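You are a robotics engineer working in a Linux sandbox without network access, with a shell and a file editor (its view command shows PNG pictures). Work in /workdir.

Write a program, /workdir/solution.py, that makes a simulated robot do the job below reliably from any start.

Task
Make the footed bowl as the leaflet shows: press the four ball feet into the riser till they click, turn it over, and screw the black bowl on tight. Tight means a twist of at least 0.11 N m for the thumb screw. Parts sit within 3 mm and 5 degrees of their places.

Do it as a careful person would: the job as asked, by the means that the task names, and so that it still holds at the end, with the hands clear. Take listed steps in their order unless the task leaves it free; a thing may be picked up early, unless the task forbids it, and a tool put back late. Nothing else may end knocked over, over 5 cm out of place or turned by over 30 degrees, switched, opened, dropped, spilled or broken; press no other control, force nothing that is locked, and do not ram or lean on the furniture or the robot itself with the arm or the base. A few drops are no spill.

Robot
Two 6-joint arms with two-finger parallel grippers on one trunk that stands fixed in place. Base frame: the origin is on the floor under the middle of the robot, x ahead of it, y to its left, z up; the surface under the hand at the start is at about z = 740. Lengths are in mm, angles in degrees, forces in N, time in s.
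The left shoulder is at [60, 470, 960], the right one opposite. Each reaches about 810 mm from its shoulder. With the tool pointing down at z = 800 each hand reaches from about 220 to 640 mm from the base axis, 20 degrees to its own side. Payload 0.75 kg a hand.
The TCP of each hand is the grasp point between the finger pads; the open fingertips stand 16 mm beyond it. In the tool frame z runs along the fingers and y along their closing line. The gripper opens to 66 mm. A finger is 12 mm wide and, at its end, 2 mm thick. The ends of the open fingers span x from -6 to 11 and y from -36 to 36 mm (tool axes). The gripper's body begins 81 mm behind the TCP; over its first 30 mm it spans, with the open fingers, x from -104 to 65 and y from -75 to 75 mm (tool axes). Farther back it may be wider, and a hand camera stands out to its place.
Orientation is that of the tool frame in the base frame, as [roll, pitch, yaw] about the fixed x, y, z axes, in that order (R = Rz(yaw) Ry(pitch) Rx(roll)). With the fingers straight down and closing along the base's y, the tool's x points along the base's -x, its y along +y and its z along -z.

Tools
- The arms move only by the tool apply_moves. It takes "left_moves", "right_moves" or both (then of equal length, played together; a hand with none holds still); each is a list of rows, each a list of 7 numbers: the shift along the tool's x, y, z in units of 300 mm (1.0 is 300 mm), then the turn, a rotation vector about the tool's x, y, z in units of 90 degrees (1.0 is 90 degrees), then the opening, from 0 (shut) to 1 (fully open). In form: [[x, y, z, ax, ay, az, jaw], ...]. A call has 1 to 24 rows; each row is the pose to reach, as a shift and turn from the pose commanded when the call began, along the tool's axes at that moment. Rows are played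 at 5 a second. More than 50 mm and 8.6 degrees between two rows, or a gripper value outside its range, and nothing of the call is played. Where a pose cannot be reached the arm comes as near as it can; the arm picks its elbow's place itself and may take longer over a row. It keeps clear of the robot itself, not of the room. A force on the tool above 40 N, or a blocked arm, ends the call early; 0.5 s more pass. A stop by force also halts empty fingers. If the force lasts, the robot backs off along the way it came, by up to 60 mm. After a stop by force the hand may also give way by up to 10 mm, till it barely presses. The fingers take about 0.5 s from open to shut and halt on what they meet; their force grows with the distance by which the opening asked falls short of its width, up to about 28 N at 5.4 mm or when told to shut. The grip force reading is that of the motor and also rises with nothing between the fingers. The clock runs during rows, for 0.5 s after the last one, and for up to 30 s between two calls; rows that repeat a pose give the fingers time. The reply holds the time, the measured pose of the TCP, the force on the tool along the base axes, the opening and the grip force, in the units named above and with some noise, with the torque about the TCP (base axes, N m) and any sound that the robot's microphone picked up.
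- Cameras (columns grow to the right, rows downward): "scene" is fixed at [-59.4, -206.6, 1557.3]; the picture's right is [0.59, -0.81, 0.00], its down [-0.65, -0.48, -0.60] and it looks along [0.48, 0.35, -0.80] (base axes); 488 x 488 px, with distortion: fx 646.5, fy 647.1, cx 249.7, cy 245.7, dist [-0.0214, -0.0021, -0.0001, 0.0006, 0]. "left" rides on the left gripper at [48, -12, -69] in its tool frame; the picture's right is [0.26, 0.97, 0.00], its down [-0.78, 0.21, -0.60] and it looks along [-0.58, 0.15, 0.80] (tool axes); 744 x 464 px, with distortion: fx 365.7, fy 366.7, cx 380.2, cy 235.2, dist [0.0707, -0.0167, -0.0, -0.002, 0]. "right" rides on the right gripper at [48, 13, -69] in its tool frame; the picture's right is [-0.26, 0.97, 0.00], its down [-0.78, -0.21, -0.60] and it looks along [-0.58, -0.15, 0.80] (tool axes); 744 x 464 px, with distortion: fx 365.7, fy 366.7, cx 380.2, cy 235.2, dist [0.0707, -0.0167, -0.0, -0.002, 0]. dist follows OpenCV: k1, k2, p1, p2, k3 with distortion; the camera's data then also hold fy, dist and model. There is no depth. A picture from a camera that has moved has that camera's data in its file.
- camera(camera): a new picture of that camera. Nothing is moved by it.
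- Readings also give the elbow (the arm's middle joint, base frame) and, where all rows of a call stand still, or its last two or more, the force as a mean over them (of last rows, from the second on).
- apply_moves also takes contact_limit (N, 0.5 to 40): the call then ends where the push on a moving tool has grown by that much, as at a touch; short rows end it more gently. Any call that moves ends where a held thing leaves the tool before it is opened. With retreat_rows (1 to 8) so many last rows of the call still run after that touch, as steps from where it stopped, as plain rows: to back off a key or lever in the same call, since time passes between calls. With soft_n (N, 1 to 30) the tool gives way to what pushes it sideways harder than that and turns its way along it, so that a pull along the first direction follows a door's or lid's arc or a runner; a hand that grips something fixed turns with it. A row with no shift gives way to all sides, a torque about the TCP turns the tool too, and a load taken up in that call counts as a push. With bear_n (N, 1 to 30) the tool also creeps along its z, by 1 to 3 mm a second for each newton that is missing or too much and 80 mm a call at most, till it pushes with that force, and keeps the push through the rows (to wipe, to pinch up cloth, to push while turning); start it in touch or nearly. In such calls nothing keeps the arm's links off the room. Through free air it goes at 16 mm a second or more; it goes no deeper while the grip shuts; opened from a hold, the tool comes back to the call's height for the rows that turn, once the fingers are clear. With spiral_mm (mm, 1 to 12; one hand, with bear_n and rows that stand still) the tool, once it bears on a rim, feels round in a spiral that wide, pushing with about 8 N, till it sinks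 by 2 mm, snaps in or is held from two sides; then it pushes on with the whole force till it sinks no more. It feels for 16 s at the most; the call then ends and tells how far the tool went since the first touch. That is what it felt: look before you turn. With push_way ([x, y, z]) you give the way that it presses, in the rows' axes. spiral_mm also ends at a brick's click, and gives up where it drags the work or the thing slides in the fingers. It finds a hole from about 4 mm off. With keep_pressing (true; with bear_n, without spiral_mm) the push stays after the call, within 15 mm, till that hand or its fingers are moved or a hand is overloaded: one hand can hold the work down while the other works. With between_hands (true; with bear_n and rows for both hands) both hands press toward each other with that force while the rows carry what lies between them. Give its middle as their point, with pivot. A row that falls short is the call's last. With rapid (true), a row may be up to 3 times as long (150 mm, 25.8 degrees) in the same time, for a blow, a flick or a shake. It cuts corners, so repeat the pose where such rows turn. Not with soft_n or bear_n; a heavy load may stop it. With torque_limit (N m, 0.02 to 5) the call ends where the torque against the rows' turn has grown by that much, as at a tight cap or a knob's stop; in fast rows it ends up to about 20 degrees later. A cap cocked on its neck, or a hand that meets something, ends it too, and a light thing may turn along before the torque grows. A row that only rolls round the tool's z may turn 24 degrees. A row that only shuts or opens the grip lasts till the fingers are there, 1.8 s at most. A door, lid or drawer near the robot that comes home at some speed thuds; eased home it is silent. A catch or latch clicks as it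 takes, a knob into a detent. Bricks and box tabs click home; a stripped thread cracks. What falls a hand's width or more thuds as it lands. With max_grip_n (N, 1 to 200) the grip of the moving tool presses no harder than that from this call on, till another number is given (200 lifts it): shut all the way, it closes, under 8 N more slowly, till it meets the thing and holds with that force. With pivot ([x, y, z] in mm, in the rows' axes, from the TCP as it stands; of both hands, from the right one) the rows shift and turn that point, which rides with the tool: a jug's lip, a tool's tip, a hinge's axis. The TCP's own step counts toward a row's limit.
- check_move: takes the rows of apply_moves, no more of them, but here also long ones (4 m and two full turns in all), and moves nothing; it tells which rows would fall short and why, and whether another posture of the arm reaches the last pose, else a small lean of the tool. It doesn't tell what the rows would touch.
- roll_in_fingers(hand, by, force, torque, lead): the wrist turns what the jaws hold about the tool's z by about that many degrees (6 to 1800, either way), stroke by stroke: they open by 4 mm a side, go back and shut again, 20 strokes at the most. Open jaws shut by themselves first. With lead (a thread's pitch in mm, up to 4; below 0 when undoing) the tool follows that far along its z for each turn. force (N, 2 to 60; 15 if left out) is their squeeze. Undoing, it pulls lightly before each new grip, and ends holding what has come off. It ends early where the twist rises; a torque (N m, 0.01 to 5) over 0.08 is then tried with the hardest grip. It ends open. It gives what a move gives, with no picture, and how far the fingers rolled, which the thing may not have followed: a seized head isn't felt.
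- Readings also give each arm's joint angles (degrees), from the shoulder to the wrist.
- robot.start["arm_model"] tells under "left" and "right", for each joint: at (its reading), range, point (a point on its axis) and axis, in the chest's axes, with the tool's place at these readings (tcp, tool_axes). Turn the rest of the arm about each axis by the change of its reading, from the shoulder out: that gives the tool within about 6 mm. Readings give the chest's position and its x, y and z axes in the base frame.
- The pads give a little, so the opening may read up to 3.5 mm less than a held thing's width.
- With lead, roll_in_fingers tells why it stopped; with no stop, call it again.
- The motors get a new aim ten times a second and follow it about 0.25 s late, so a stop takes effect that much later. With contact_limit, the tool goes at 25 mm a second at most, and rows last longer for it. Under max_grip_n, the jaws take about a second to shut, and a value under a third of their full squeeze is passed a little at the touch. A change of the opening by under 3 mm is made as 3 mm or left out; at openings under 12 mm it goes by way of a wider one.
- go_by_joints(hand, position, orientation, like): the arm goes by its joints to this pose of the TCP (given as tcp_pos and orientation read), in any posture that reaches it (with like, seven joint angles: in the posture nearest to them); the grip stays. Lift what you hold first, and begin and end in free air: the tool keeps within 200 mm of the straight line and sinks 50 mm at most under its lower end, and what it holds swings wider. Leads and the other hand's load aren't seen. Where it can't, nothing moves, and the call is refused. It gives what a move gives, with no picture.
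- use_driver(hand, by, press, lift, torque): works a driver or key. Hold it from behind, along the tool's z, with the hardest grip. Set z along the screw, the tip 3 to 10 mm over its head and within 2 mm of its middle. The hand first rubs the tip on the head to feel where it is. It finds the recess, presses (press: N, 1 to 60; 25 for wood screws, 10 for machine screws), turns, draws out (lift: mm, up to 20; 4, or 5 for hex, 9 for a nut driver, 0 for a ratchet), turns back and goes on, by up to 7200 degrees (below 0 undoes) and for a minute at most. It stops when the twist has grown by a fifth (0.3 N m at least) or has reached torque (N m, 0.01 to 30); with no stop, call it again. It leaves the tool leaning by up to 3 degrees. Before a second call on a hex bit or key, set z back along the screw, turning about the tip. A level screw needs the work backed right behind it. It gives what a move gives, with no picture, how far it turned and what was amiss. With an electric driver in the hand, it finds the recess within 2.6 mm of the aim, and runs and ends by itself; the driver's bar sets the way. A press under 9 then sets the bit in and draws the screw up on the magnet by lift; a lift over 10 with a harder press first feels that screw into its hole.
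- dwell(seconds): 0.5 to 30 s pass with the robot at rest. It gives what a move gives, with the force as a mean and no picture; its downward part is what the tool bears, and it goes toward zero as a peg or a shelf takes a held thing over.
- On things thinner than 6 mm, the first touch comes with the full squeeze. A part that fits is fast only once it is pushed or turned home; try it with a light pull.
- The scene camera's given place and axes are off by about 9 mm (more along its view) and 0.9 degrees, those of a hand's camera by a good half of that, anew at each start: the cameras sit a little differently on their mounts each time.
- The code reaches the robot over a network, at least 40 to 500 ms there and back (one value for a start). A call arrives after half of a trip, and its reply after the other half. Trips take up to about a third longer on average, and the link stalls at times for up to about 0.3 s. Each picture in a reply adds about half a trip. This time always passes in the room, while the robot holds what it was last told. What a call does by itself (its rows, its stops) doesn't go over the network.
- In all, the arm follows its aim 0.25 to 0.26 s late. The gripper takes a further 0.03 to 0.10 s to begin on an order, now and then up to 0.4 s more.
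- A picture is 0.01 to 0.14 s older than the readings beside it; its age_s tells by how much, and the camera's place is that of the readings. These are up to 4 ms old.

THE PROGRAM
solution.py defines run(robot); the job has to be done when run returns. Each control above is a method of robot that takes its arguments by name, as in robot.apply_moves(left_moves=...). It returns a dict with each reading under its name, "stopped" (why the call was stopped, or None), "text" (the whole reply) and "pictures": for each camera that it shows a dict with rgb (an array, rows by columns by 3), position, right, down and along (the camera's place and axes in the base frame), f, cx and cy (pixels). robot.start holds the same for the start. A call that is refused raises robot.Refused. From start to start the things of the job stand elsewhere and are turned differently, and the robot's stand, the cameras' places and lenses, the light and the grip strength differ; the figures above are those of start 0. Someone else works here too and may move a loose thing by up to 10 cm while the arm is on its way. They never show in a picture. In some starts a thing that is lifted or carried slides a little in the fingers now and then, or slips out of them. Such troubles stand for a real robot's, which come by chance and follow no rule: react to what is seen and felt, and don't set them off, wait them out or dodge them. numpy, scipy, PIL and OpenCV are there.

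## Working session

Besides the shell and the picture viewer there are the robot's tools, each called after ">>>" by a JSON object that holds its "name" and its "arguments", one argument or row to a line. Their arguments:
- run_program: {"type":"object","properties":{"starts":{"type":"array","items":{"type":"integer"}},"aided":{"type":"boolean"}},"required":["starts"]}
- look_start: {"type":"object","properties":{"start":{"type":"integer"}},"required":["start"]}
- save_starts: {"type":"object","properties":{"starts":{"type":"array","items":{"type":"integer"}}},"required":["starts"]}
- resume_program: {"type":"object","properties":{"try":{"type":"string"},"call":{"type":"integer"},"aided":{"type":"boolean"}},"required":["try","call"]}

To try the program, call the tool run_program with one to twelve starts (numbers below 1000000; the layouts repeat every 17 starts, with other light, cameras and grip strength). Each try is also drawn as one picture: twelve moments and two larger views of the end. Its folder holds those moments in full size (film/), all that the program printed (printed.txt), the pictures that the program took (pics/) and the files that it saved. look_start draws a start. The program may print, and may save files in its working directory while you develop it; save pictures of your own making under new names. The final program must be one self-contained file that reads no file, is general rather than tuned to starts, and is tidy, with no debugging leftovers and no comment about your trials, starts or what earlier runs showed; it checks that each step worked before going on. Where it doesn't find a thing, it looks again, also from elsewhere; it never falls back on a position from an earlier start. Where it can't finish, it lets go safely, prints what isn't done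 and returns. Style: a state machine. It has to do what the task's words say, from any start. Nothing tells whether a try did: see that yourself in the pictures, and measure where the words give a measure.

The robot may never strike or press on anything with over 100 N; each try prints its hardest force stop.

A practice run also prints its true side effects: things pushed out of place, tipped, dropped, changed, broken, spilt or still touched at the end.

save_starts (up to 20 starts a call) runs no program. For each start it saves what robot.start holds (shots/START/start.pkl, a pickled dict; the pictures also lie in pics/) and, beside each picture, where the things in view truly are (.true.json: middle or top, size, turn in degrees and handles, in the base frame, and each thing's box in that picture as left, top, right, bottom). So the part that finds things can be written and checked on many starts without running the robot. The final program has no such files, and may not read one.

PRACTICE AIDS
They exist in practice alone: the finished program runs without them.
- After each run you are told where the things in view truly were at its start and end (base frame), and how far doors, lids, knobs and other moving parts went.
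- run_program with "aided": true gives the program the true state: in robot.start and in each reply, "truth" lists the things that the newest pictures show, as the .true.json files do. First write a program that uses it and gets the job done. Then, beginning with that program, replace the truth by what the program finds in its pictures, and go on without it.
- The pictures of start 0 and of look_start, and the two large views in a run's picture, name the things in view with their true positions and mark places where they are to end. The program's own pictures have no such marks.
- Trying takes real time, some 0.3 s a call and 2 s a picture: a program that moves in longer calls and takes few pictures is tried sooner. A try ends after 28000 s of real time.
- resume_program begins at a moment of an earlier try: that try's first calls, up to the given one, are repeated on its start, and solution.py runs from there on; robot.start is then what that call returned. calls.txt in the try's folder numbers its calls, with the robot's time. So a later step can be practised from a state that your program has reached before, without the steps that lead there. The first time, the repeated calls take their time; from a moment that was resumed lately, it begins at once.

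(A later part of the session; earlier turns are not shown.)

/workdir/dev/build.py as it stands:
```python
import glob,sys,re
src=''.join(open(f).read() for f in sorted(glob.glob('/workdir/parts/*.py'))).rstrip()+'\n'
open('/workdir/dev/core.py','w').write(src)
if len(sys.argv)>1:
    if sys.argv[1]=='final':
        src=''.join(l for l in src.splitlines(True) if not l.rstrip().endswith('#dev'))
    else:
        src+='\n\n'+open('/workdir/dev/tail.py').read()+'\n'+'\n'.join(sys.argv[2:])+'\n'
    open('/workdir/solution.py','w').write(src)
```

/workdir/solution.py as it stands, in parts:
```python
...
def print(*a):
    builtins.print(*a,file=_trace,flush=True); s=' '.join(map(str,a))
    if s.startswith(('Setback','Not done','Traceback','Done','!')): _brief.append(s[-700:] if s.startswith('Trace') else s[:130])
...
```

```bash
cd /workdir && cat parts/10_base.py parts/20_view.py
```

```text
"""Build the footed bowl: feet into the riser, riser turned over, bowl screwed on.

Lengths are in mm and angles in degrees.  The hand cameras are calibrated on the
grid of the cutting mat and on the fingertips while the job runs, and every
grasp and fit is aimed by a fresh picture.
"""
import copy  #dev
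import traceback  #dev
from contextlib import suppress
from dataclasses import dataclass
from enum import Enum, auto
from functools import cached_property

import cv2
import numpy as np
from scipy import ndimage
from scipy.optimize import least_squares
from scipy.spatial.transform import Rotation

# ---------------------------------------------------------------- dimensions

TABLE_Z = 740.0
MAT_Z = 749.0
GRID_PITCH = 20.0
BALL_R = 12.1
PIN_R = 4.0
PIN_END = 21.7                  # from the ball's middle to the end of its pin
RISER_R = 55.0
RISER_H = 18.0
RISER_CHAMFER = 1.0
SOCKET_RING = 38.0
SOCKET_R = 4.4
SOCKET_BEYOND = 1.6             # seen aslant, a chamfered socket lies this far beyond its dark patch
BORE_R = 3.4
SEATED = 11.0                   # from the riser's face to the middle of a fitted ball
STANDING_TOP = MAT_Z + BALL_R + SEATED + RISER_H
SEAT_DEPTH = 3.0
INSERT_R = 3.0                  # of the threaded hole in the seat
INSERT_DEPTH = 2.0              # under the riser's face
FOOT_R = 27.0                   # of the bowl's foot
BOWL_R = 68.0
BOWL_H = 50.0
BOWL_WALL = 2.3
BOWL_FLOOR = 46.0               # under its rim
BOWL_HOLE_R = 3.6
BOWL_ON_RISER = STANDING_TOP - SEAT_DEPTH + BOWL_H
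HEAD_R = 13.0
HEAD_H = 14.0
SCREW_H = 34.0
SCREW_SHAPE = [[(11, 0), (13.2, 2.3), (13.2, 13.7), (11, 16)],   # head, collar and shank: radius, depth under the top
               [(8.7, 16), (8.7, 22.4)], [(2.8, 22.4), (2.8, 33.3), (2.2, 34)]]
COLLAR_DEPTH = 22.4             # of the collar's face, under the head's top
SCREW_TOP = 787.0               # of its head, in its holder
HOLDER_HOLE_R = 3.3
SCREW_SET = BOWL_ON_RISER - BOWL_FLOOR + 27.0   # the same, set in the riser
SCREW_TRAVEL = 6.0              # from there till it is tight

SHOULDER = {"left": np.array([60.0, 470.0, 960.0]), "right": np.array([60.0, -470.0, 960.0])}
HANDED = {"left": -1.0, "right": 1.0}
UPPER_ARM = np.array([60.0, 0.0, 300.0])
FOREARM = 299.7
HAND = 199.7
JOINT_LOW = np.array([-170.0, -100.0, 32.0, -170.0, -100.0, -170.0])
JOINT_HIGH = np.array([170.0, 66.0, 172.0, 170.0, 121.0, 170.0])
JOINT_RESERVE = np.array([2.0, 2.0, 7.0, 2.0, 2.0, 2.0])        # beyond these, for the small moves at the work
FULL_OPEN = 66.0
UP = np.array([0.0, 0.0, 1.0])


class Setback(Exception):
    """A step did not work; it may be tried again."""


# ------------------------------------------------------------------ geometry

def rot_x(angle):
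    c, s = np.cos(np.radians(angle)), np.sin(np.radians(angle))
    return np.array([[1, 0, 0], [0, c, -s], [0, s, c]])


def rot_y(angle):
    c, s = np.cos(np.radians(angle)), np.sin(np.radians(angle))
    return np.array([[c, 0, s], [0, 1, 0], [-s, 0, c]])


def rot_z(angle):
    c, s = np.cos(np.radians(angle)), np.sin(np.radians(angle))
    return np.array([[c, -s, 0], [s, c, 0], [0, 0, 1]])


def turn(vector):
    """The rotation matrix of a rotation vector."""
    return cv2.Rodrigues(np.radians(np.asarray(vector, float)))[0]


def turn_of(matrix):
    """The rotation vector of a rotation matrix."""
    return Rotation.from_matrix(matrix).as_rotvec(degrees=True)


def length(v):
    return np.linalg.norm(v, axis=-1)


def span(a, b):
    """The level distance between points."""
    return length((a - b)[..., :2])


def unit(v):
    v = np.asarray(v, float)
    return v / np.maximum(length(v), 1e-12)[..., None]


def angle_between(a, b):
    return np.degrees(np.arccos(np.clip(np.sum(unit(a) * unit(b), -1), -1, 1)))


def swing(a, b):
    """The smallest rotation that takes direction a to direction b."""
    return turn(unit(np.cross(a, b)) * angle_between(a, b))


def bearing(v):
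    return np.degrees(np.arctan2(v[1], v[0]))


def level(heading):
    """The level unit vector(s) with that heading."""
    a = np.radians(heading)
    return np.stack([np.cos(a), np.sin(a), np.zeros_like(a)], -1)


def at_height(point, z):
    return np.array([point[0], point[1], z], float)


def across(axis):
    """Two unit vectors at right angles to an axis and to each other."""
    u = unit(np.cross(axis, [1.0, 0, 0] if abs(axis[0]) < 0.8 else [0, 1.0, 0]))
    return u, np.cross(axis, u)


def ring(axis, count):
    """Unit vectors evenly spread round an axis."""
    u, v = across(unit(axis))
    a = np.arange(count)[:, None] * 2 * np.pi / count
    return np.cos(a) * u + np.sin(a) * v


def tool_axes(heading, lean=0.0, roll=0.0):
    """Fingers down, leaning toward the heading; with no roll the camera is on the low side."""
    return rot_z(heading) @ rot_y(180 - lean) @ rot_z(roll)


# ---------------------------------------------------------------- kinematics

def linkage(side, q):
    """TCP, tool axes, elbow and wrist for six joint angles."""
    s = HANDED[side]
    waist = rot_z(s * q[0])
    elbow = SHOULDER[side] + waist @ rot_y(q[1]) @ UPPER_ARM
    fore = waist @ rot_y(q[1] + q[2] - 90)
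    wrist = elbow + FOREARM * fore[:, 0]
    axes = fore @ rot_x(s * q[3]) @ rot_y(q[4]) @ rot_x(s * q[5]) @ rot_y(90)
    return wrist + HAND * axes[:, 2], axes, elbow, wrist


def jacobian(side, q):
    """Shift (mm) and turn (degrees) of the TCP for a degree of each joint."""
    s = HANDED[side]
    tcp, axes, elbow, wrist = linkage(side, q)
    waist = rot_z(s * q[0])
    fore = waist @ rot_y(q[1] + q[2] - 90) @ rot_x(s * q[3])
    hinges = np.array([s * UP, waist[:, 1], waist[:, 1], s * fore[:, 0], fore[:, 1], s * axes[:, 2]])
    points = np.array([SHOULDER[side], SHOULDER[side], elbow, wrist, wrist, wrist])
    return np.vstack([np.radians(np.cross(hinges, tcp - points).T), hinges.T])


def postures(side, tcp, axes):
    """The elbow-up joint angles, wrist bent either way, that reach a pose."""
    s = HANDED[side]
    wrist = tcp - HAND * axes[:, 2] - SHOULDER[side]
    upper, far = length(UPPER_ARM), length(wrist)
    if not 60 < far < upper + FOREARM:
        return []
    offset = np.degrees(np.arctan2(UPPER_ARM[0], UPPER_ARM[2]))
    lift = np.arccos((upper ** 2 + far ** 2 - FOREARM ** 2) / (2 * upper * far))
    fold = np.arccos((upper ** 2 + FOREARM ** 2 - far ** 2) / (2 * upper * FOREARM))
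    heading = bearing(wrist)
    q2 = np.degrees(np.arctan2(length(wrist[:2]), wrist[2]) - lift) - offset
    q3 = 180 - np.degrees(fold) + offset
    m = (rot_z(heading) @ rot_y(q2 + q3 - 90)).T @ axes @ rot_y(-90)
    return [np.array([s * heading, q2, q3,
                      s * np.degrees(np.arctan2(b * m[1, 0], -b * m[2, 0])),
                      b * np.degrees(np.arccos(np.clip(m[0, 0], -1, 1))),
                      s * np.degrees(np.arctan2(b * m[0, 1], b * m[0, 2]))]) for b in (1, -1)]


def joints_at(side, tcp, axes, near):
    """The joint angles of a pose that lies close to that of the angles `near`."""
    weight = np.array([1, 1, 1, 3, 3, 3.0])
    q = np.array(near, float)
    for _ in range(3):
        p, r = linkage(side, q)[:2]
        miss = np.r_[tcp - p, turn_of(axes @ r.T)] * weight
        j = jacobian(side, q) * weight[:, None]
        q += np.linalg.solve(j.T @ j + 0.01 * np.eye(6), j.T @ miss)
    return q


# ------------------------------------------------------------------ pictures

class View:
    """A picture together with the place and the lens of its camera."""

    def __init__(self, picture, balance=1.0):
        self.raw, self.gain = np.asarray(picture["rgb"], np.uint8), np.float32(balance)
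        self.pos = np.array(picture["position"], float)
        u, _, vt = np.linalg.svd(np.array([picture["right"], picture["down"], picture["along"]], float).T)
        self.axes = u @ vt
        self.lens = np.array([[picture["f"], 0, picture["cx"]],
                              [0, picture.get("fy", picture["f"]), picture["cy"]], [0, 0, 1.0]])
        self.dist = np.array(picture.get("dist", np.zeros(5)), float)
        self.fingers = np.zeros(self.raw.shape[:2], bool)

    @property
    def rgb(self):
        return np.minimum(self.raw.astype(np.float32) * self.gain, 255)

    @cached_property
    def soft(self):
        return cv2.GaussianBlur(self.rgb, (0, 0), 1.0)

    @cached_property
    def light(self):
        """The softened picture in proportion to the light that fell on the camera."""
        return cv2.GaussianBlur(255 * (self.rgb / 255) ** 2.2, (0, 0), 1.0)

    def project(self, points):
        c = (np.asarray(points, float) - self.pos) @ self.axes
        depth = np.maximum(c[..., 2], 1e-3)
        x, y = np.clip(c[..., 0] / depth, -1.7, 1.7), np.clip(c[..., 1] / depth, -1.7, 1.7)
        r = x * x + y * y
        k1, k2, p1, p2, k3 = self.dist
        gain = 1 + r * (k1 + r * (k2 + r * k3))
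        u = x * gain + 2 * p1 * x * y + p2 * (r + 2 * x * x)
        v = y * gain + p1 * (r + 2 * y * y) + 2 * p2 * x * y
        return np.stack([self.lens[0, 0] * u + self.lens[0, 2], self.lens[1, 1] * v + self.lens[1, 2]], -1)

    def rays(self, pixels):
        pixels = np.asarray(pixels, float)
        flat = cv2.undistortPoints(pixels.reshape(-1, 1, 2), self.lens, self.dist).reshape(pixels.shape)
        return unit(np.concatenate([flat, np.ones_like(flat[..., :1])], -1)) @ self.axes.T

    def on_level(self, pixels, z):
        """Where the pixels' rays meet the level plane at height z."""
        d = self.rays(pixels)
        return self.pos + d * ((z - self.pos[2]) / np.minimum(d[..., 2], -1e-3))[..., None]

    def pixels_per_mm(self, point):
        return self.lens[0, 0] / max((point - self.pos) @ self.axes[:, 2], 1.0)

    def inside(self, pixels, margin=2):
        h, w = self.raw.shape[:2]
        u, v = pixels[..., 0], pixels[..., 1]
        return (u >= margin) & (u <= w - 1 - margin) & (v >= margin) & (v <= h - 1 - margin)

    def shows(self, pixels, margin=2):
        """Which pixels lie in the picture and off the hand's own fingers."""
        return self.inside(pixels, margin) & (sample(self.fingers.astype(np.float32), pixels) < 0.5)


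def sample(image, pixels):
    """Bilinear values of an image at an array of (column, row) places."""
    flat = np.asarray(pixels, float).reshape(-1, 2)
    planes = image[..., None] if image.ndim == 2 else image
    values = [ndimage.map_coordinates(planes[..., k], flat[:, ::-1].T, order=1, mode="nearest")
              for k in range(planes.shape[2])]
    return np.stack(values, -1).reshape(np.shape(pixels)[:-1] + image.shape[2:])


def meet(sights):
    """The point nearest to the lines of sight of (view, point) pairs."""
    sideways = [np.eye(3) - np.outer(*[unit(point - view.pos)] * 2) for view, point in sights]
    return np.linalg.solve(sum(sideways), sum(m @ view.pos for m, (view, _) in zip(sideways, sights)))


def seek_edges(image, pixels, normals, reach):
    """Along each normal, the steepest rise of a grey image or change of a colour one, and its size."""
    steps = np.arange(-reach - 0.5, reach + 0.6, 0.5)
    profile = sample(image, pixels[:, None] + steps[:, None] * normals[:, None])
    slope = profile[:, 2:] - profile[:, :-2]
    if image.ndim == 3:
        slope = length(slope)
    best = np.clip(slope.argmax(1), 1, slope.shape[1] - 2)
    rows = np.arange(len(best))
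    a, b, c = (slope[rows, best + k] for k in (-1, 0, 1))
    shift = steps[best + 1] + 0.25 * np.clip((a - c) / np.minimum(a - 2 * b + c, -1e-6), -2, 2)
    return pixels + shift[:, None] * normals, np.where(b >= np.maximum(a, c), b, 0.0)


def mat_mask(view):
    red, green, blue = np.moveaxis(cv2.GaussianBlur(view.rgb, (0, 0), 2.0), -1, 0)
    return (green > 1.15 * red) & (green > 45) & (green > 0.98 * blue) & (blue > 0.65 * green)


# ------------------------------------------------------------ the mat's grid

def grid_lines(view, border):
    """Points on the mat's pale lines, left of y = border: their rays, the normals of the lines' planes, weights."""
    grey = np.log(view.rgb.mean(2) + 5)
    gx, gy, xx, xy, yy = (ndimage.gaussian_filter(grey, 1.6, order=o)
                          for o in ((0, 1), (1, 0), (0, 2), (1, 1), (2, 0)))
    mat = ndimage.binary_erosion(mat_mask(view) & ~view.fingers, iterations=6)
    if mat.sum() < 3000:
        return None
    spread = np.hypot((xx - yy) / 2, xy)
    ridge, along = spread - (xx + yy) / 2, spread + (xx + yy) / 2
    tilt = 0.5 * np.arctan2(2 * xy, xx - yy) + np.pi / 2
    nx, ny = np.cos(tilt), np.sin(tilt)
    off = (gx * nx + gy * ny) / np.maximum(ridge, 1e-9)
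    floor = max(0.0015, 3.5 * np.median(np.abs(xx[mat])))
    rows, cols = np.nonzero(mat & (ridge > floor) & (np.abs(along) < 0.45 * ridge) & (np.abs(off) < 0.6))
    if len(rows) < 150:
        return None
    keep = slice(None, None, len(rows) // 3000 + 1)
    at = rows[keep], cols[keep]
    pixels = np.c_[at[1] + off[at] * nx[at], at[0] + off[at] * ny[at]]
    rays = view.rays(pixels)
    planes = unit(np.cross(rays, view.rays(pixels + np.c_[-ny[at], nx[at]])))
    weight = np.minimum(ridge[at], np.percentile(ridge[at], 70))
    steep = (rays[:, 2] < -0.3) & (view.on_level(pixels, MAT_Z)[:, 1] > border)
    if steep.sum() < 150:
        return None
    return rays[steep] @ view.axes, planes[steep] @ view.axes, weight[steep] / weight[steep].mean()


def grid_heading(view, lines):
    """The heading of the mat's lines, within 45 degrees of straight ahead."""
    _, planes, weight = lines
    normal = planes @ view.axes.T
    return np.degrees(np.angle(np.sum(weight * np.exp(4j * np.arctan2(-normal[:, 0], normal[:, 1]))))) / 4


def fit_grid(lines, pos, axes, spread):
    """Correct a camera's pose in the grid's frame, given with its covariance.

    Returns the correction (shift, turn) and the covariance left, or None.
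    """
    rays, planes, weight = lines
    prior = np.linalg.inv(spread)
    twist = np.zeros(3)
    for scale in (0.15, 0.1, 0.07, 0.05, 0.04, 0.04):
        normal = planes @ (turn(twist) @ axes).T
        runs = (np.abs(normal[:, 1]) < np.abs(normal[:, 0])).astype(int)
        miss = normal[np.arange(len(runs)), runs]
        j = np.radians(np.cross(normal, np.eye(3)[runs]))
        w = weight / (1 + (miss / scale) ** 2) ** 2 / 0.15 ** 2
        hold = np.linalg.inv(spread[3:, 3:])
        twist -= np.linalg.solve(j.T @ (j * w[:, None]) + hold, j.T @ (w * miss) + hold @ twist)
    straight = np.abs(miss) < 0.15
    if straight.sum() < 120:
        return None
    rays, weight, fixed = rays[straight], weight[straight], 1 - runs[straight]
    rows = np.arange(len(rays))

    d = rays @ (turn(twist) @ axes).T
    slope = d[rows, fixed] / -d[:, 2]
    band = 3 * np.sqrt(spread[2, 2]) + 1
    heights = pos[2] + np.arange(-band, band, 0.25)
    waves = weight * np.exp(2j * np.pi * (pos[fixed] + heights[:, None] * slope) / GRID_PITCH)
    sums = np.stack([waves[:, fixed == k].sum(1) for k in (0, 1)], 1)
    best = np.abs(sums).sum(1).argmax()
    if np.abs(sums[best]).sum() < 0.45 * weight.sum():
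        return None
    x = np.r_[-np.angle(sums[best]) * GRID_PITCH / (2 * np.pi), heights[best] - pos[2], twist]

    for scale in (4, 3, 2, 1.5, 1, 1, 0.8, 0.8):
        d = rays @ (turn(x[3:]) @ axes).T
        height = pos[2] + x[2]
        slope = d[rows, fixed] / -d[:, 2]
        miss = (pos[fixed] + x[fixed] + height * slope + GRID_PITCH / 2) % GRID_PITCH - GRID_PITCH / 2
        pull = height * (np.eye(3)[fixed] + slope[:, None] * UP) / -d[:, 2:]
        pixel = length(pull) / 366
        j = np.c_[fixed == 0, fixed == 1, slope, np.radians(np.cross(d, pull))] / pixel[:, None]
        miss = miss / pixel
        w = weight / (1 + (miss / scale) ** 2) ** 2 / 3.0 ** 2
        known = j.T @ (j * w[:, None]) + prior
        x -= np.linalg.solve(known, j.T @ (w * miss) + prior @ x)
    if np.average(np.abs(miss) < 1.2, weights=weight) < 0.5 or x @ prior @ x > 80:
        return None
    return x, np.linalg.inv(known)


# ---------------------------------------------------------------- fingertips

def fingertip_edges(width):
    """Points on the outline of both fingertips as the hand camera sees it, and the outline's way."""
    points, ways = [], []
    for s in (-1, 1):
        corner = np.array([-1.2, s * width / 2, 16])
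        for run, steps, sense in (([10, 0, 0], np.linspace(0.15, 0.8, 8), -s),
                                  ([-7.95, s * 2.2, -22], np.linspace(0.06, 0.8, 10), s)):
            points.append(corner + np.outer(steps, run))
            ways.append(np.tile(sense * unit(run), (len(steps), 1)))
    return np.vstack(points), np.vstack(ways)


def fit_fingertips(view, tcp, axes, width):
    """How far the camera sits from its assumed place on the hand (tool axes), or None."""
    points, ways = fingertip_edges(width)

    def outline(shift):
        return view.project(tcp + (points - shift[..., None, :]) @ axes.T)

    way = unit(view.project(tcp + (points + ways) @ axes.T) - outline(np.zeros(3)))
    normals = np.c_[-way[:, 1], way[:, 0]]
    bright = view.soft.max(2)
    side, deep = np.arange(-10, 10.1, 1.25), np.arange(-20, 20.1, 2.0)
    shifts = np.stack(np.meshgrid(side, side, deep), -1).reshape(-1, 3) @ (axes.T @ view.axes).T
    pixels, grey = outline(shifts), np.log(bright + 10)
    contrast = np.clip(sample(grey, pixels + 4 * normals) - sample(grey, pixels - 4 * normals), -0.7, 0.7)
    shift = shifts[contrast.mean(1).argmax()]
    for reach in (7, 4, 3):
        edges, size = seek_edges(bright, outline(shift), normals, reach)
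        fit = least_squares(lambda s: np.sum((outline(s) - edges) * normals, 1) * (size > 6),
                            shift, loss="cauchy", f_scale=0.7)
        shift = fit.x
    agree = ((np.abs(fit.fun) < 1.2) & (size > 6)).reshape(2, -1).mean(1)
    return shift if agree.min() > 0.8 else None


FINGER_SHAPE = np.array([[9.3, -0.3, 16.5], [-1.8, -0.3, 16.5], [9.3, 2, 16.5], [-10, 1.7, -6], [19, 14, -22],
                         [-24, 5, -42], [27, 3, -45], [26, 22, -42]])
KNUCKLE_SHAPE = np.array([[x, y, z] for x, z in ((30, -42), (30, -62), (-24, -42)) for y in (0, 28)])
FINGER_TINT = np.array([0.01, 0.0, -0.1])       # the logarithms of their red, green and blue over their green


def white_balance(view, fingers):
    """The gains that take a camera's colour cast out, going by the grey of its own fingers."""
    colours = np.log(view.soft[ndimage.binary_erosion(fingers, iterations=8)] + 0.5)
    cast = np.median(colours - colours[:, 1:2], 0) - FINGER_TINT
    return np.exp(0.85 * (cast.mean() - cast))


def finger_mask(view, tcp, axes, width):
    """The pixels that the hand's own fingers cover."""
    mask = np.zeros(view.raw.shape[:2], np.uint8)
    for s in (-1, 1):
        for shape in (FINGER_SHAPE, KNUCKLE_SHAPE):
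            corners = view.project(tcp + ((shape + [0, width / 2, 0]) * [1, s, 1]) @ axes.T)
            cv2.fillConvexPoly(mask, cv2.convexHull(corners.astype(np.int32)), 1)
    return mask.astype(bool)
```

```bash
cd /workdir && python3 dev/build.py final && python3 dev/lint.py && python3 -c "import ast;ast.parse(open('solution.py').read())" && grep -n "#dev\|open(\|pickle\|truth\|probe\|entering\|\.last\b\|print(" solution.py; wc -l solution.py; grep -n "#" solution.py | grep -v "^[0-9]*:# ---" | cut -c1-170; cp solution.py tmp/final_058.py; cp -r parts tmp/parts_bak7
```

```text
unused []
long []
2672 lines
945:        self.last = None
983:        keep[self.LOCAL] = 0.9 * np.exp(-length(q - (q if self.last is None else self.last)) / 40)
987:        self.last = q
2644:        print("Not done: " + ", ".join(undone) if undone else "Done: the footed bowl is made.")
2651:            print("Setback in %s: %s" % (step.__name__, trouble))
2672 solution.py
25:PIN_END = 21.7                  # from the ball's middle to the end of its pin
31:SOCKET_BEYOND = 1.6             # seen aslant, a chamfered socket lies this far beyond its dark patch
33:SEATED = 11.0                   # from the riser's face to the middle of a fitted ball
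36:INSERT_R = 3.0                  # of the threaded hole in the seat
37:INSERT_DEPTH = 2.0              # under the riser's face
38:FOOT_R = 27.0                   # of the bowl's foot
42:BOWL_FLOOR = 46.0               # under its rim
48:SCREW_SHAPE = [[(11, 0), (13.2, 2.3), (13.2, 13.7), (11, 16)],   # head, collar and shank: radius, depth under the top
50:COLLAR_DEPTH = 22.4             # of the collar's face, under the head's top
51:SCREW_TOP = 787.0               # of its head, in its holder
53:SCREW_SET = BOWL_ON_RISER - BOWL_FLOOR + 27.0   # the same, set in the riser
54:SCREW_TRAVEL = 6.0              # from there till it is tight
63:JOINT_RESERVE = np.array([2.0, 2.0, 7.0, 2.0, 2.0, 2.0])        # beyond these, for the small moves at the work
435:FINGER_TINT = np.array([0.01, 0.0, -0.1])       # the logarithms of their red, green and blue over their green
1037:    SAG = np.array([0, 2.89, 1.45, 11.1, 6.2, 108])               # degrees for each metre of its lever
1038:    STIFFNESS = np.array([1.35, 4.6, 4.0, 1.15, 1.6, 0.5])        # N m for each degree
1039:    FRICTION = np.array([0.35, -0.05, 0.31, 0.08, 0.1, 0.33])     # degrees
1309:    MAT_WIDTH, MAT_DEPTH = 535.0, 362.5         # the depth is that in front of the leaflet
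1436:        floor += np.where(balls[:, 3] < 4, 2 * (floor - balls[:, 3]), 0)     # fingertips may work close to it
1534:BALL_GRIP = np.array([4.0, 0.0, 9.0])           # where a ball sits between the fingers
1535:WALL_GRIP = np.array([4.0, 0.0, 7.0])           # where the fingers hold the bowl's wall
1536:WALL_SPOT, WALL_SLOPE = np.array([65.0, 0.0, -9.0]), 13.0       # that spot from the rim's middle; the wall's slope
1537:BOWL_DROOP = rot_x(4.0)                         # how the held bowl hangs by its weight
1538:HEAD_GRIP = np.array([3.0, 0.0, 7.0])           # where the middle of the screw's head sits
1539:TWIST_GRIP = np.array([0.5, 0.0, 5.5])          # the same, on the wrist's axis, for turning it
1540:BALL_PRESS = np.array([3.8, 0.0, 28.1])         # where a ball lies under the shut fingertips
1541:PAST_BOWL = unit([-0.42, -0.40, 1.02])          # the way in which the camera sees past a held bowl
1542:SIGHT_GAP = np.array([13.0, 0.0, 16.0])         # the camera sees best past this point between the fingertips
1548:# The held ball's way while the riser is tipped over its rim, and the open fingers' way out from under it:
1549:# distance ahead of the riser's new place, height over the mat, lean of the hand.
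1555:# Where to feel for a hole, one try after another: along the camera's line of sight and across it.
1558:TIGHT_TWIST = 0.165             # N m over the wrist's own friction; leaves a margin over the 0.11 asked for
1628:    # ---- moving and looking
1718:    # ---- finding everything
1833:    # ---- the feet
1965:        if seen is None:                        # the ball's outline is hidden, so the pin has to show clearly
2111:    # ---- turning the riser over
2154:            for lean in (-25, -12):             # the riser hangs stiffly, so it must start from this far back
2265:    # ---- the bowl
2387:    # ---- the screw
2569:            if stiff and not self.tight:        # stuck high up, so cross-threaded: turn it out again
2572:            arm.grip(31, 2)                     # wider, the fingertips would jam in the bowl's floor
2593:    # ---- setbacks
```

View /workdir/runs/057_start90/film.png

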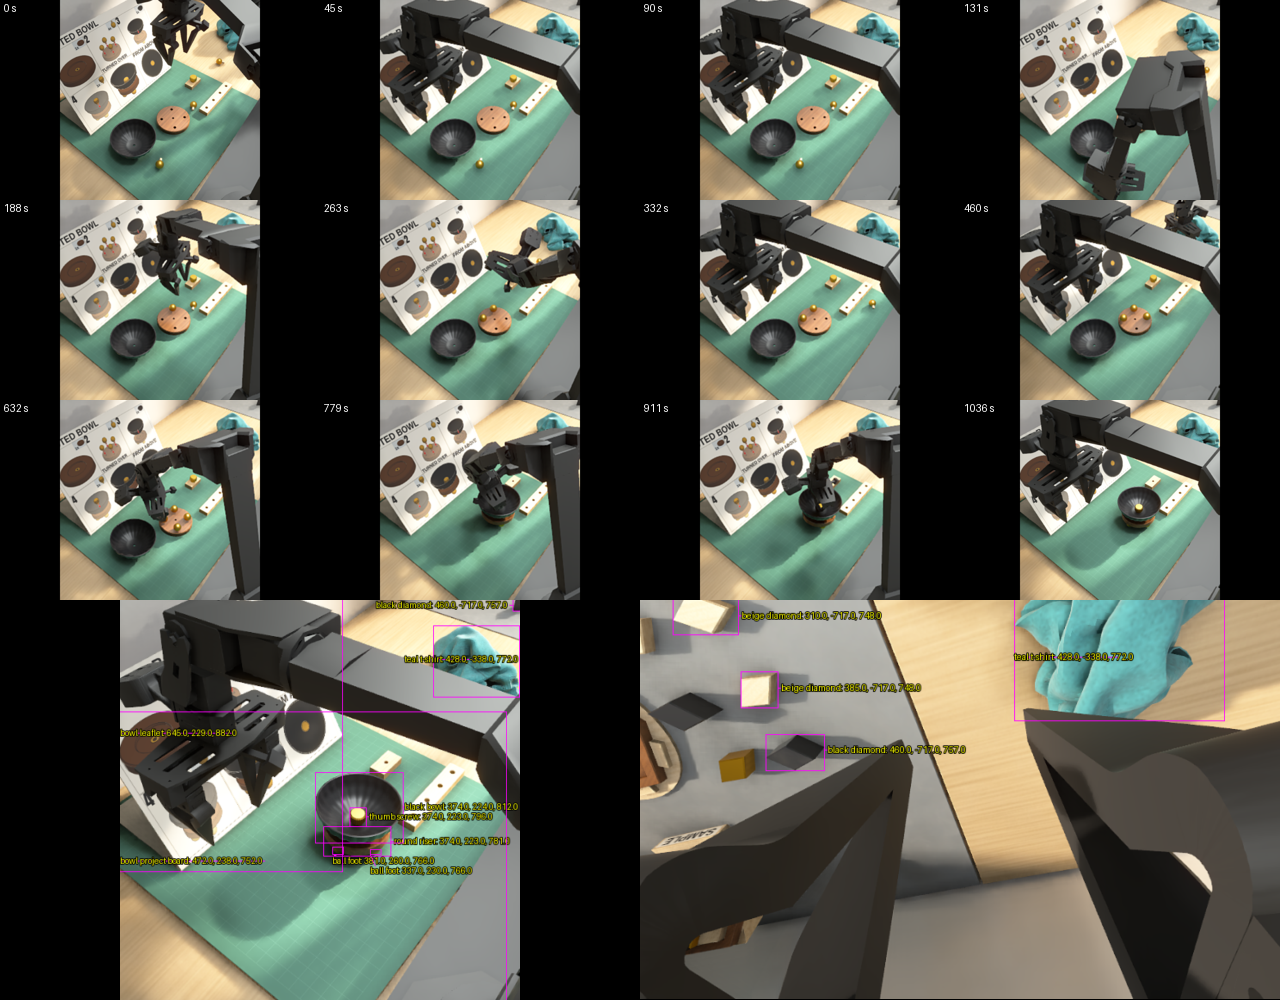

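```bash
cd /workdir && wc -l solution.py && cmp solution.py tmp/final_058.py && echo same && python3 -c "import ast;ast.parse(open('solution.py').read());print('ok')" && grep -n -i -E "open\(|pickle|imwrite|RESUME|PATCH|truth|debug" solution.py | head -20
```

```text
2672 solution.py
same
ok
31:SOCKET_BEYOND = 1.6             # seen aslant, a chamfered socket lies this far beyond its dark patch
470:    """The middle pixels and radii of the round golden patches in a picture; a glint or a pin may notch them."""
1354:        """Begin the map anew; place the mat, and the leaflet that stands on it, by the largest patch seen bare."""
1356:        patches = ndimage.label(ndimage.binary_opening(bare, iterations=2))[0]
1357:        mat = patches == np.bincount(patches.ravel(), patches.ravel() > 0).argmax()
```

>>> {"name": "run_program", "arguments": {
  "starts": [97,99,100,101,102,103,104,105,106,107]
}}

```text
start 97: the program ran to its end; ended at 882 s after 538 calls; force stops 0; side effects: none; picture: runs/058_start97/film.png
truly, at the start (base frame, mm): round riser middle [388.0, 123.0, 758.0], turned -91.0 degrees; black bowl middle [339.0, 330.0, 774.0], turned -164.0 degrees; ball foot middle [484.0, 91.0, 760.0], turned -78.0 degrees; ball foot middle [517.0, 13.0, 760.0], turned -137.0 degrees; ball foot middle [459.0, 237.0, 760.0], turned 74.0 degrees; ball foot middle [510.0, -101.0, 760.0], turned 38.0 degrees; thumb screw middle [433.0, -68.0, 770.0], turned -91.0 degrees; bowl project board middle [478.0, 121.0, 752.0], turned -91.0 degrees; teal t-shirt middle [428.0, -388.0, 772.0], its own corners (two of the hem, then the upper outer ends) [[403.0, -416.0, 741.0], [414.0, -357.0, 741.0], [398.0, -298.0, 741.0], [473.0, -433.0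, 741.0]], the middle of its top edge [443.0, -365.0, 801.0], 19% lying open; bowl leaflet middle [651.0, 116.0, 882.0], turned -91.0 degrees
truly, at the end (base frame, mm): round riser middle [302.0, 132.0, 781.0], turned -75.0 degrees; black bowl middle [302.0, 131.0, 812.0], turned 104.0 degrees; thumb screw middle [302.0, 132.0, 796.0], turned -158.0 degrees; teal t-shirt middle [428.0, -388.0, 772.0], its own corners (two of the hem, then the upper outer ends) [[403.0, -416.0, 741.0], [414.0, -357.0, 741.0], [398.0, -298.0, 741.0], [473.0, -433.0, 741.0]], the middle of its top edge [443.0, -365.0, 801.0], 19% lying open; beige diamond middle [385.0, -767.0, 748.0], turned -68.0 degrees; black diamond middle [460.0, -767.0, 757.0], turned -106.0 degrees; beige diamond middle [310.0, -767.0, 748.0], turned -94.0 degrees
Done: the footed bowl is made.

start 99: the program ran to its end; ended at 1205 s after 676 calls; force stops 0; side effects: none; picture: runs/058_start99/film.png
truly, at the start (base frame, mm): round riser middle [413.0, 269.0, 758.0], turned -91.0 degrees; black bowl middle [431.0, 497.0, 774.0], turned 131.0 degrees; ball foot middle [298.0, 182.0, 760.0], turned -86.0 degrees; ball foot middle [518.0, -128.0, 750.0], turned 98.0 degrees; ball foot middle [535.0, 23.0, 760.0], turned 6.0 degrees; ball foot middle [424.0, 130.0, 760.0], turned -72.0 degrees; thumb screw middle [461.0, 78.0, 770.0], turned -91.0 degrees; beige diamond middle [360.0, -717.0, 748.0], turned -94.0 degrees; beige diamond middle [435.0, -717.0, 748.0], turned -68.0 degrees; black diamond middle [510.0, -717.0, 757.0], turned -106.0 degrees; teal t-shirt middle [478.0, -338.0, 772.0], its own corners (two of the hem, then the upper outer ends) [[453.0,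 -366.0, 741.0], [464.0, -307.0, 741.0], [448.0, -248.0, 741.0], [523.0, -383.0, 741.0]], the middle of its top edge [493.0, -315.0, 801.0], 19% lying open; bowl project board middle [503.0, 268.0, 752.0], turned -91.0 degrees; bowl leaflet middle [677.0, 266.0, 882.0], turned -91.0 degrees
truly, at the end (base frame, mm): round riser middle [400.0, 267.0, 781.0], turned -67.0 degrees; black bowl middle [400.0, 267.0, 812.0], turned -2.0 degrees; ball foot middle [386.0, 232.0, 766.0], turned -92.0 degrees; thumb screw middle [400.0, 267.0, 796.0], turned -167.0 degrees; teal t-shirt middle [478.0, -338.0, 772.0], its own corners (two of the hem, then the upper outer ends) [[453.0, -366.0, 741.0], [464.0, -307.0, 741.0], [448.0, -248.0, 741.0], [523.0, -383.0, 741.0]], the middle of its top edge [493.0, -315.0, 801.0], 19% lying open; bowl project board middle [503.0, 268.0, 752.0], turned -91.0 degrees; beige diamond middle [360.0, -717.0, 748.0], turned -94.0 degrees; beige diamond middle [435.0, -717.0, 748.0], turned -68.0 degrees; black diamond middle [510.0, -717.0, 757.0], turned -106.0 degrees; bowl leaflet middle [676.0, 266.0, 882.0], turned -91.0 degrees
Done: the footed bowl is made.

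start 100: the program ran to its end; ended at 1003 s after 570 calls; force stops 0; side effects: none; picture: runs/058_start100/film.png
truly, at the start (base frame, mm): round riser middle [423.0, 128.0, 758.0], turned -90.0 degrees; black bowl middle [427.0, 360.0, 774.0], turned 66.0 degrees; ball foot middle [555.0, -27.0, 760.0], turned -28.0 degrees; ball foot middle [538.0, 53.0, 760.0], turned -128.0 degrees; ball foot middle [304.0, -63.0, 760.0], turned -45.0 degrees; ball foot middle [424.0, -7.0, 760.0], turned -140.0 degrees; thumb screw middle [474.0, -62.0, 770.0], turned -90.0 degrees; teal t-shirt middle [478.0, -338.0, 772.0], its own corners (two of the hem, then the upper outer ends) [[453.0, -366.0, 741.0], [464.0, -307.0, 741.0], [448.0, -248.0, 741.0], [523.0, -383.0, 741.0]], the middle of its top edge [493.0, -315.0, 801.0], 19% lying open; bowl project board middle [513.0, 128.0, 752.0], turned -90.0 degrees; bowl leaflet middle [686.0, 129.0, 882.0], turned -90.0 degrees
truly, at the end (base frame, mm): round riser middle [308.0, 122.0, 781.0], turned -49.0 degrees; black bowl middle [308.0, 123.0, 812.0], turned -27.0 degrees; ball foot middle [310.0, 160.0, 766.0], turned -172.0 degrees; thumb screw middle [308.0, 122.0, 796.0], turned -133.0 degrees; teal t-shirt middle [478.0, -338.0, 772.0], its own corners (two of the hem, then the upper outer ends) [[453.0, -366.0, 741.0], [464.0, -307.0, 741.0], [448.0, -248.0, 741.0], [523.0, -383.0, 741.0]], the middle of its top edge [493.0, -315.0, 801.0], 19% lying open; beige diamond middle [360.0, -717.0, 748.0], turned -94.0 degrees; beige diamond middle [435.0, -717.0, 748.0], turned -68.0 degrees; black diamond middle [510.0, -717.0, 757.0], turned -106.0 degrees
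Done: the footed bowl is made.

start 101: the program ran to its end; ended at 1084 s after 624 calls; force stops 0; side effects: none; picture: runs/058_start101/film.png
truly, at the start (base frame, mm): round riser middle [394.0, 35.0, 758.0], turned -88.0 degrees; black bowl middle [440.0, 272.0, 774.0], turned 105.0 degrees; ball foot middle [293.0, 212.0, 760.0], turned 21.0 degrees; ball foot middle [255.0, -324.0, 751.0], turned -21.0 degrees; ball foot middle [537.0, -35.0, 760.0], turned -32.0 degrees; ball foot middle [410.0, -126.0, 760.0], turned -72.0 degrees; thumb screw middle [450.0, -153.0, 770.0], turned -88.0 degrees; bowl project board middle [484.0, 38.0, 752.0], turned -88.0 degrees; bowl leaflet middle [657.0, 43.0, 882.0], turned -88.0 degrees
truly, at the end (base frame, mm): round riser middle [287.0, 50.0, 781.0], turned -21.0 degrees; black bowl middle [287.0, 50.0, 812.0], turned 54.0 degrees; ball foot middle [303.0, 15.0, 766.0], turned 149.0 degrees; ball foot middle [252.0, 34.0, 766.0], turned 13.0 degrees; thumb screw middle [287.0, 50.0, 796.0], turned -90.0 degrees; teal t-shirt middle [428.0, -488.0, 772.0], its own corners (two of the hem, then the upper outer ends) [[403.0, -516.0, 741.0], [414.0, -457.0, 741.0], [398.0, -398.0, 741.0], [473.0, -533.0, 741.0]], the middle of its top edge [443.0, -465.0, 801.0], 19% lying open
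Done: the footed bowl is made.

start 102: the program ran to its end; ended at 1002 s after 622 calls; force stops 0; side effects: none; picture: runs/058_start102/film.png
truly, at the start (base frame, mm): round riser middle [387.0, 65.0, 758.0], turned -89.0 degrees; black bowl middle [400.0, 348.0, 771.0], turned -84.0 degrees; ball foot middle [506.0, 110.0, 760.0], turned -142.0 degrees; ball foot middle [493.0, 44.0, 759.0], turned 54.0 degrees; ball foot middle [304.0, 17.0, 760.0], turned 138.0 degrees; ball foot middle [277.0, 77.0, 760.0], turned 179.0 degrees; thumb screw middle [439.0, -125.0, 770.0], turned -89.0 degrees; bowl project board middle [477.0, 66.0, 752.0], turned -89.0 degrees; bowl leaflet middle [651.0, 68.0, 882.0], turned -89.0 degrees
truly, at the end (base frame, mm): round riser middle [312.0, 80.0, 781.0], turned -43.0 degrees; black bowl middle [312.0, 79.0, 812.0], turned 180.0 degrees; ball foot middle [313.0, 42.0, 766.0], turned 138.0 degrees; thumb screw middle [312.0, 80.0, 796.0], turned -59.0 degrees; teal t-shirt middle [428.0, -489.0, 772.0], its own corners (two of the hem, then the upper outer ends) [[403.0, -516.0, 741.0], [413.0, -457.0, 741.0], [398.0, -398.0, 741.0], [472.0, -533.0, 741.0]], the middle of its top edge [443.0, -465.0, 801.0], 19% lying open
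Setback in take_bowl: stopped in row 7 (left hand): the held thing left the tool; the commanded pose is now the measured one
Done: the footed bowl is made.

start 103: the program ran to its end; ended at 877 s after 534 calls; force stops 0; side effects: none; picture: runs/058_start103/film.png
truly, at the start (base frame, mm): round riser middle [457.0, 190.0, 758.0], turned -90.0 degrees; black bowl middle [479.0, 467.0, 772.0], turned -17.0 degrees; ball foot middle [539.0, 182.0, 760.0], turned -164.0 degrees; ball foot middle [431.0, 43.0, 760.0], turned -115.0 degrees; ball foot middle [456.0, 286.0, 760.0], turned 149.0 degrees; ball foot middle [349.0, -51.0, 760.0], turned -139.0 degrees; thumb screw middle [505.0, 0.0, 770.0], turned -90.0 degrees; bowl project board middle [547.0, 189.0, 752.0], turned -90.0 degrees; teal t-shirt middle [478.0, -339.0, 772.0], its own corners (two of the hem, then the upper outer ends) [[453.0, -366.0, 741.0], [463.0, -307.0, 741.0], [448.0, -248.0, 741.0], [522.0, -383.0, 741.0]], the middle of its top edge [493.0, -315.0, 801.0], 19% lying open; bowl leaflet middle [720.0, 188.0, 882.0], turned -90.0 degrees
truly, at the end (base frame, mm): round riser middle [424.0, 189.0, 781.0], turned -66.0 degrees; black bowl middle [424.0, 189.0, 812.0], turned -144.0 degrees; ball foot middle [389.0, 203.0, 766.0], turned 107.0 degrees; ball foot middle [438.0, 225.0, 766.0], turned 100.0 degrees; thumb screw middle [424.0, 189.0, 796.0], turned -113.0 degrees; teal t-shirt middle [478.0, -339.0, 772.0], its own corners (two of the hem, then the upper outer ends) [[453.0, -366.0, 741.0], [463.0, -307.0, 741.0], [448.0, -248.0, 741.0], [522.0, -383.0, 741.0]], the middle of its top edge [493.0, -315.0, 801.0], 19% lying open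; beige diamond middle [360.0, -717.0, 748.0], turned -94.0 degrees; beige diamond middle [435.0, -717.0, 748.0], turned -68.0 degrees; black diamond middle [510.0, -717.0, 757.0], turned -106.0 degrees; bowl project board middle [546.0, 189.0, 752.0], turned -91.0 degrees
Done: the footed bowl is made.

start 104: the program ran to its end; ended at 1187 s after 603 calls; force stops 0; side effects: none; picture: runs/058_start104/film.png
truly, at the start (base frame, mm): round riser middle [477.0, 79.0, 758.0], turned -94.0 degrees; black bowl middle [487.0, 355.0, 772.0], turned 174.0 degrees; ball foot middle [579.0, -247.0, 750.0], turned 144.0 degrees; ball foot middle [332.0, -126.0, 760.0], turned 179.0 degrees; ball foot middle [524.0, 163.0, 760.0], turned 6.0 degrees; ball foot middle [420.0, -249.0, 750.0], turned 102.0 degrees; thumb screw middle [514.0, -114.0, 770.0], turned -94.0 degrees; beige diamond middle [410.0, -867.0, 748.0], turned -94.0 degrees; beige diamond middle [485.0, -867.0, 748.0], turned -68.0 degrees; black diamond middle [560.0, -867.0, 757.0], turned -106.0 degrees; teal t-shirt middle [528.0, -489.0, 772.0], its own corners (two of the hem, then the upper outer ends) [[503.0, -516.0, 741.0], [513.0, -457.0, 741.0], [498.0, -398.0, 741.0], [572.0, -533.0, 741.0]], the middle of its top edge [543.0, -465.0, 801.0], 19% lying open; bowl project board middle [567.0, 73.0, 752.0], turned -94.0 degrees
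truly, at the end (base frame, mm): round riser middle [347.0, 112.0, 781.0], turned -19.0 degrees; black bowl middle [347.0, 112.0, 812.0], turned 23.0 degrees; ball foot middle [330.0, 146.0, 766.0], turned -60.0 degrees; thumb screw middle [347.0, 112.0, 796.0], turned -164.0 degrees; teal t-shirt middle [528.0, -489.0, 772.0], its own corners (two of the hem, then the upper outer ends) [[503.0, -516.0, 741.0], [513.0, -457.0, 741.0], [498.0, -398.0, 741.0], [572.0, -533.0, 741.0]], the middle of its top edge [543.0, -465.0, 801.0], 19% lying open
Done: the footed bowl is made.

start 105: the program ran to its end; ended at 840 s after 537 calls; force stops 0; side effects: none; picture: runs/058_start105/film.png
truly, at the start (base frame, mm): round riser middle [437.0, 235.0, 758.0], turned -93.0 degrees; black bowl middle [479.0, 452.0, 774.0], turned 148.0 degrees; ball foot middle [341.0, -59.0, 750.0], turned -17.0 degrees; ball foot middle [510.0, 94.0, 760.0], turned 174.0 degrees; ball foot middle [299.0, 165.0, 760.0], turned 149.0 degrees; ball foot middle [438.0, 54.0, 760.0], turned -3.0 degrees; thumb screw middle [476.0, 42.0, 770.0], turned -93.0 degrees; bowl project board middle [527.0, 229.0, 752.0], turned -93.0 degrees; teal t-shirt middle [478.0, -289.0, 772.0], its own corners (two of the hem, then the upper outer ends) [[453.0, -316.0, 741.0], [463.0, -257.0, 741.0], [448.0, -198.0, 741.0], [522.0, -333.0, 741.0]], the middle of its top edge [493.0, -265.0, 801.0], 19% lying open; bowl leaflet middle [701.0, 219.0, 882.0], turned -93.0 degrees
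truly, at the end (base frame, mm): round riser middle [410.0, 258.0, 781.0], turned -73.0 degrees; black bowl middle [410.0, 258.0, 812.0], turned 20.0 degrees; thumb screw middle [410.0, 258.0, 796.0], turned 146.0 degrees; teal t-shirt middle [478.0, -289.0, 772.0], its own corners (two of the hem, then the upper outer ends) [[453.0, -316.0, 741.0], [463.0, -257.0, 741.0], [448.0, -198.0, 741.0], [522.0, -333.0, 741.0]], the middle of its top edge [493.0, -265.0, 801.0], 19% lying open; beige diamond middle [360.0, -667.0, 748.0], turned -94.0 degrees; beige diamond middle [435.0, -667.0, 748.0], turned -68.0 degrees; black diamond middle [510.0, -667.0, 757.0], turned -106.0 degrees; bowl project board middle [527.0, 229.0, 752.0], turned -93.0 degrees
Done: the footed bowl is made.

start 106: the program ran to its end; ended at 1050 s after 592 calls; force stops 0; side effects: none; picture: runs/058_start106/film.png
truly, at the start (base frame, mm): round riser middle [473.0, 160.0, 758.0], turned -91.0 degrees; black bowl middle [494.0, 419.0, 774.0], turned -71.0 degrees; ball foot middle [486.0, -123.0, 750.0], turned -177.0 degrees; ball foot middle [560.0, -13.0, 759.0], turned -108.0 degrees; ball foot middle [560.0, 174.0, 760.0], turned 79.0 degrees; ball foot middle [555.0, 80.0, 760.0], turned -109.0 degrees; thumb screw middle [518.0, -31.0, 770.0], turned -91.0 degrees; teal t-shirt middle [528.0, -289.0, 772.0], its own corners (two of the hem, then the upper outer ends) [[503.0, -316.0, 741.0], [513.0, -257.0, 741.0], [498.0, -198.0, 741.0], [572.0, -333.0, 741.0]], the middle of its top edge [543.0, -265.0, 801.0], 19% lying open; bowl project board middle [562.0, 158.0, 752.0], turned -91.0 degrees
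truly, at the end (base frame, mm): round riser middle [366.0, 166.0, 781.0], turned -73.0 degrees; black bowl middle [365.0, 167.0, 812.0], turned 151.0 degrees; ball foot middle [348.0, 133.0, 766.0], turned 97.0 degrees; thumb screw middle [366.0, 166.0, 796.0], turned -140.0 degrees; beige diamond middle [410.0, -667.0, 748.0], turned -94.0 degrees; teal t-shirt middle [528.0, -289.0, 772.0], its own corners (two of the hem, then the upper outer ends) [[503.0, -316.0, 741.0], [513.0, -257.0, 741.0], [498.0, -198.0, 741.0], [572.0, -333.0, 741.0]], the middle of its top edge [543.0, -265.0, 801.0], 19% lying open; beige diamond middle [485.0, -667.0, 748.0], turned -68.0 degrees
Done: the footed bowl is made.

start 107: the program ran to its end; ended at 1082 s after 648 calls; force stops 0; side effects: none; picture: runs/058_start107/film.png
truly, at the start (base frame, mm): round riser middle [382.0, 242.0, 758.0], turned -93.0 degrees; black bowl middle [424.0, 391.0, 774.0], turned 175.0 degrees; ball foot middle [399.0, -130.0, 751.0], turned -32.0 degrees; ball foot middle [322.0, 396.0, 760.0], turned -124.0 degrees; ball foot middle [359.0, 151.0, 760.0], turned 176.0 degrees; ball foot middle [288.0, -148.0, 750.0], turned 46.0 degrees; thumb screw middle [423.0, 49.0, 770.0], turned -93.0 degrees; bowl project board middle [472.0, 237.0, 752.0], turned -93.0 degrees; bowl leaflet middle [646.0, 229.0, 882.0], turned -93.0 degrees; teal t-shirt middle [428.0, -339.0, 772.0], its own corners (two of the hem, then the upper outer ends) [[403.0, -366.0, 741.0], [413.0, -307.0, 741.0], [398.0, -248.0, 741.0], [472.0, -383.0, 741.0]], the middle of its top edge [443.0, -315.0, 801.0], 19% lying open
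truly, at the end (base frame, mm): round riser middle [300.0, 240.0, 781.0], turned -33.0 degrees; black bowl middle [300.0, 240.0, 812.0], turned 96.0 degrees; ball foot middle [292.0, 277.0, 766.0], turned 93.0 degrees; thumb screw middle [300.0, 240.0, 796.0], turned -179.0 degrees; teal t-shirt middle [428.0, -339.0, 772.0], its own corners (two of the hem, then the upper outer ends) [[403.0, -366.0, 741.0], [413.0, -307.0, 741.0], [398.0, -248.0, 741.0], [472.0, -383.0, 741.0]], the middle of its top edge [443.0, -315.0, 801.0], 19% lying open; beige diamond middle [385.0, -717.0, 748.0], turned -68.0 degrees; black diamond middle [460.0, -717.0, 757.0], turned -106.0 degrees; beige diamond middle [310.0, -717.0, 748.0], turned -94.0 degrees; bowl project board middle [472.0, 237.0, 752.0], turned -93.0 degrees; bowl leaflet middle [646.0, 229.0, 882.0], turned -93.0 degrees
Setback in lay_down: stopped in row 8 (right hand): the held thing left the tool; the commanded pose is now the measured one
Done: the footed bowl is made.
```

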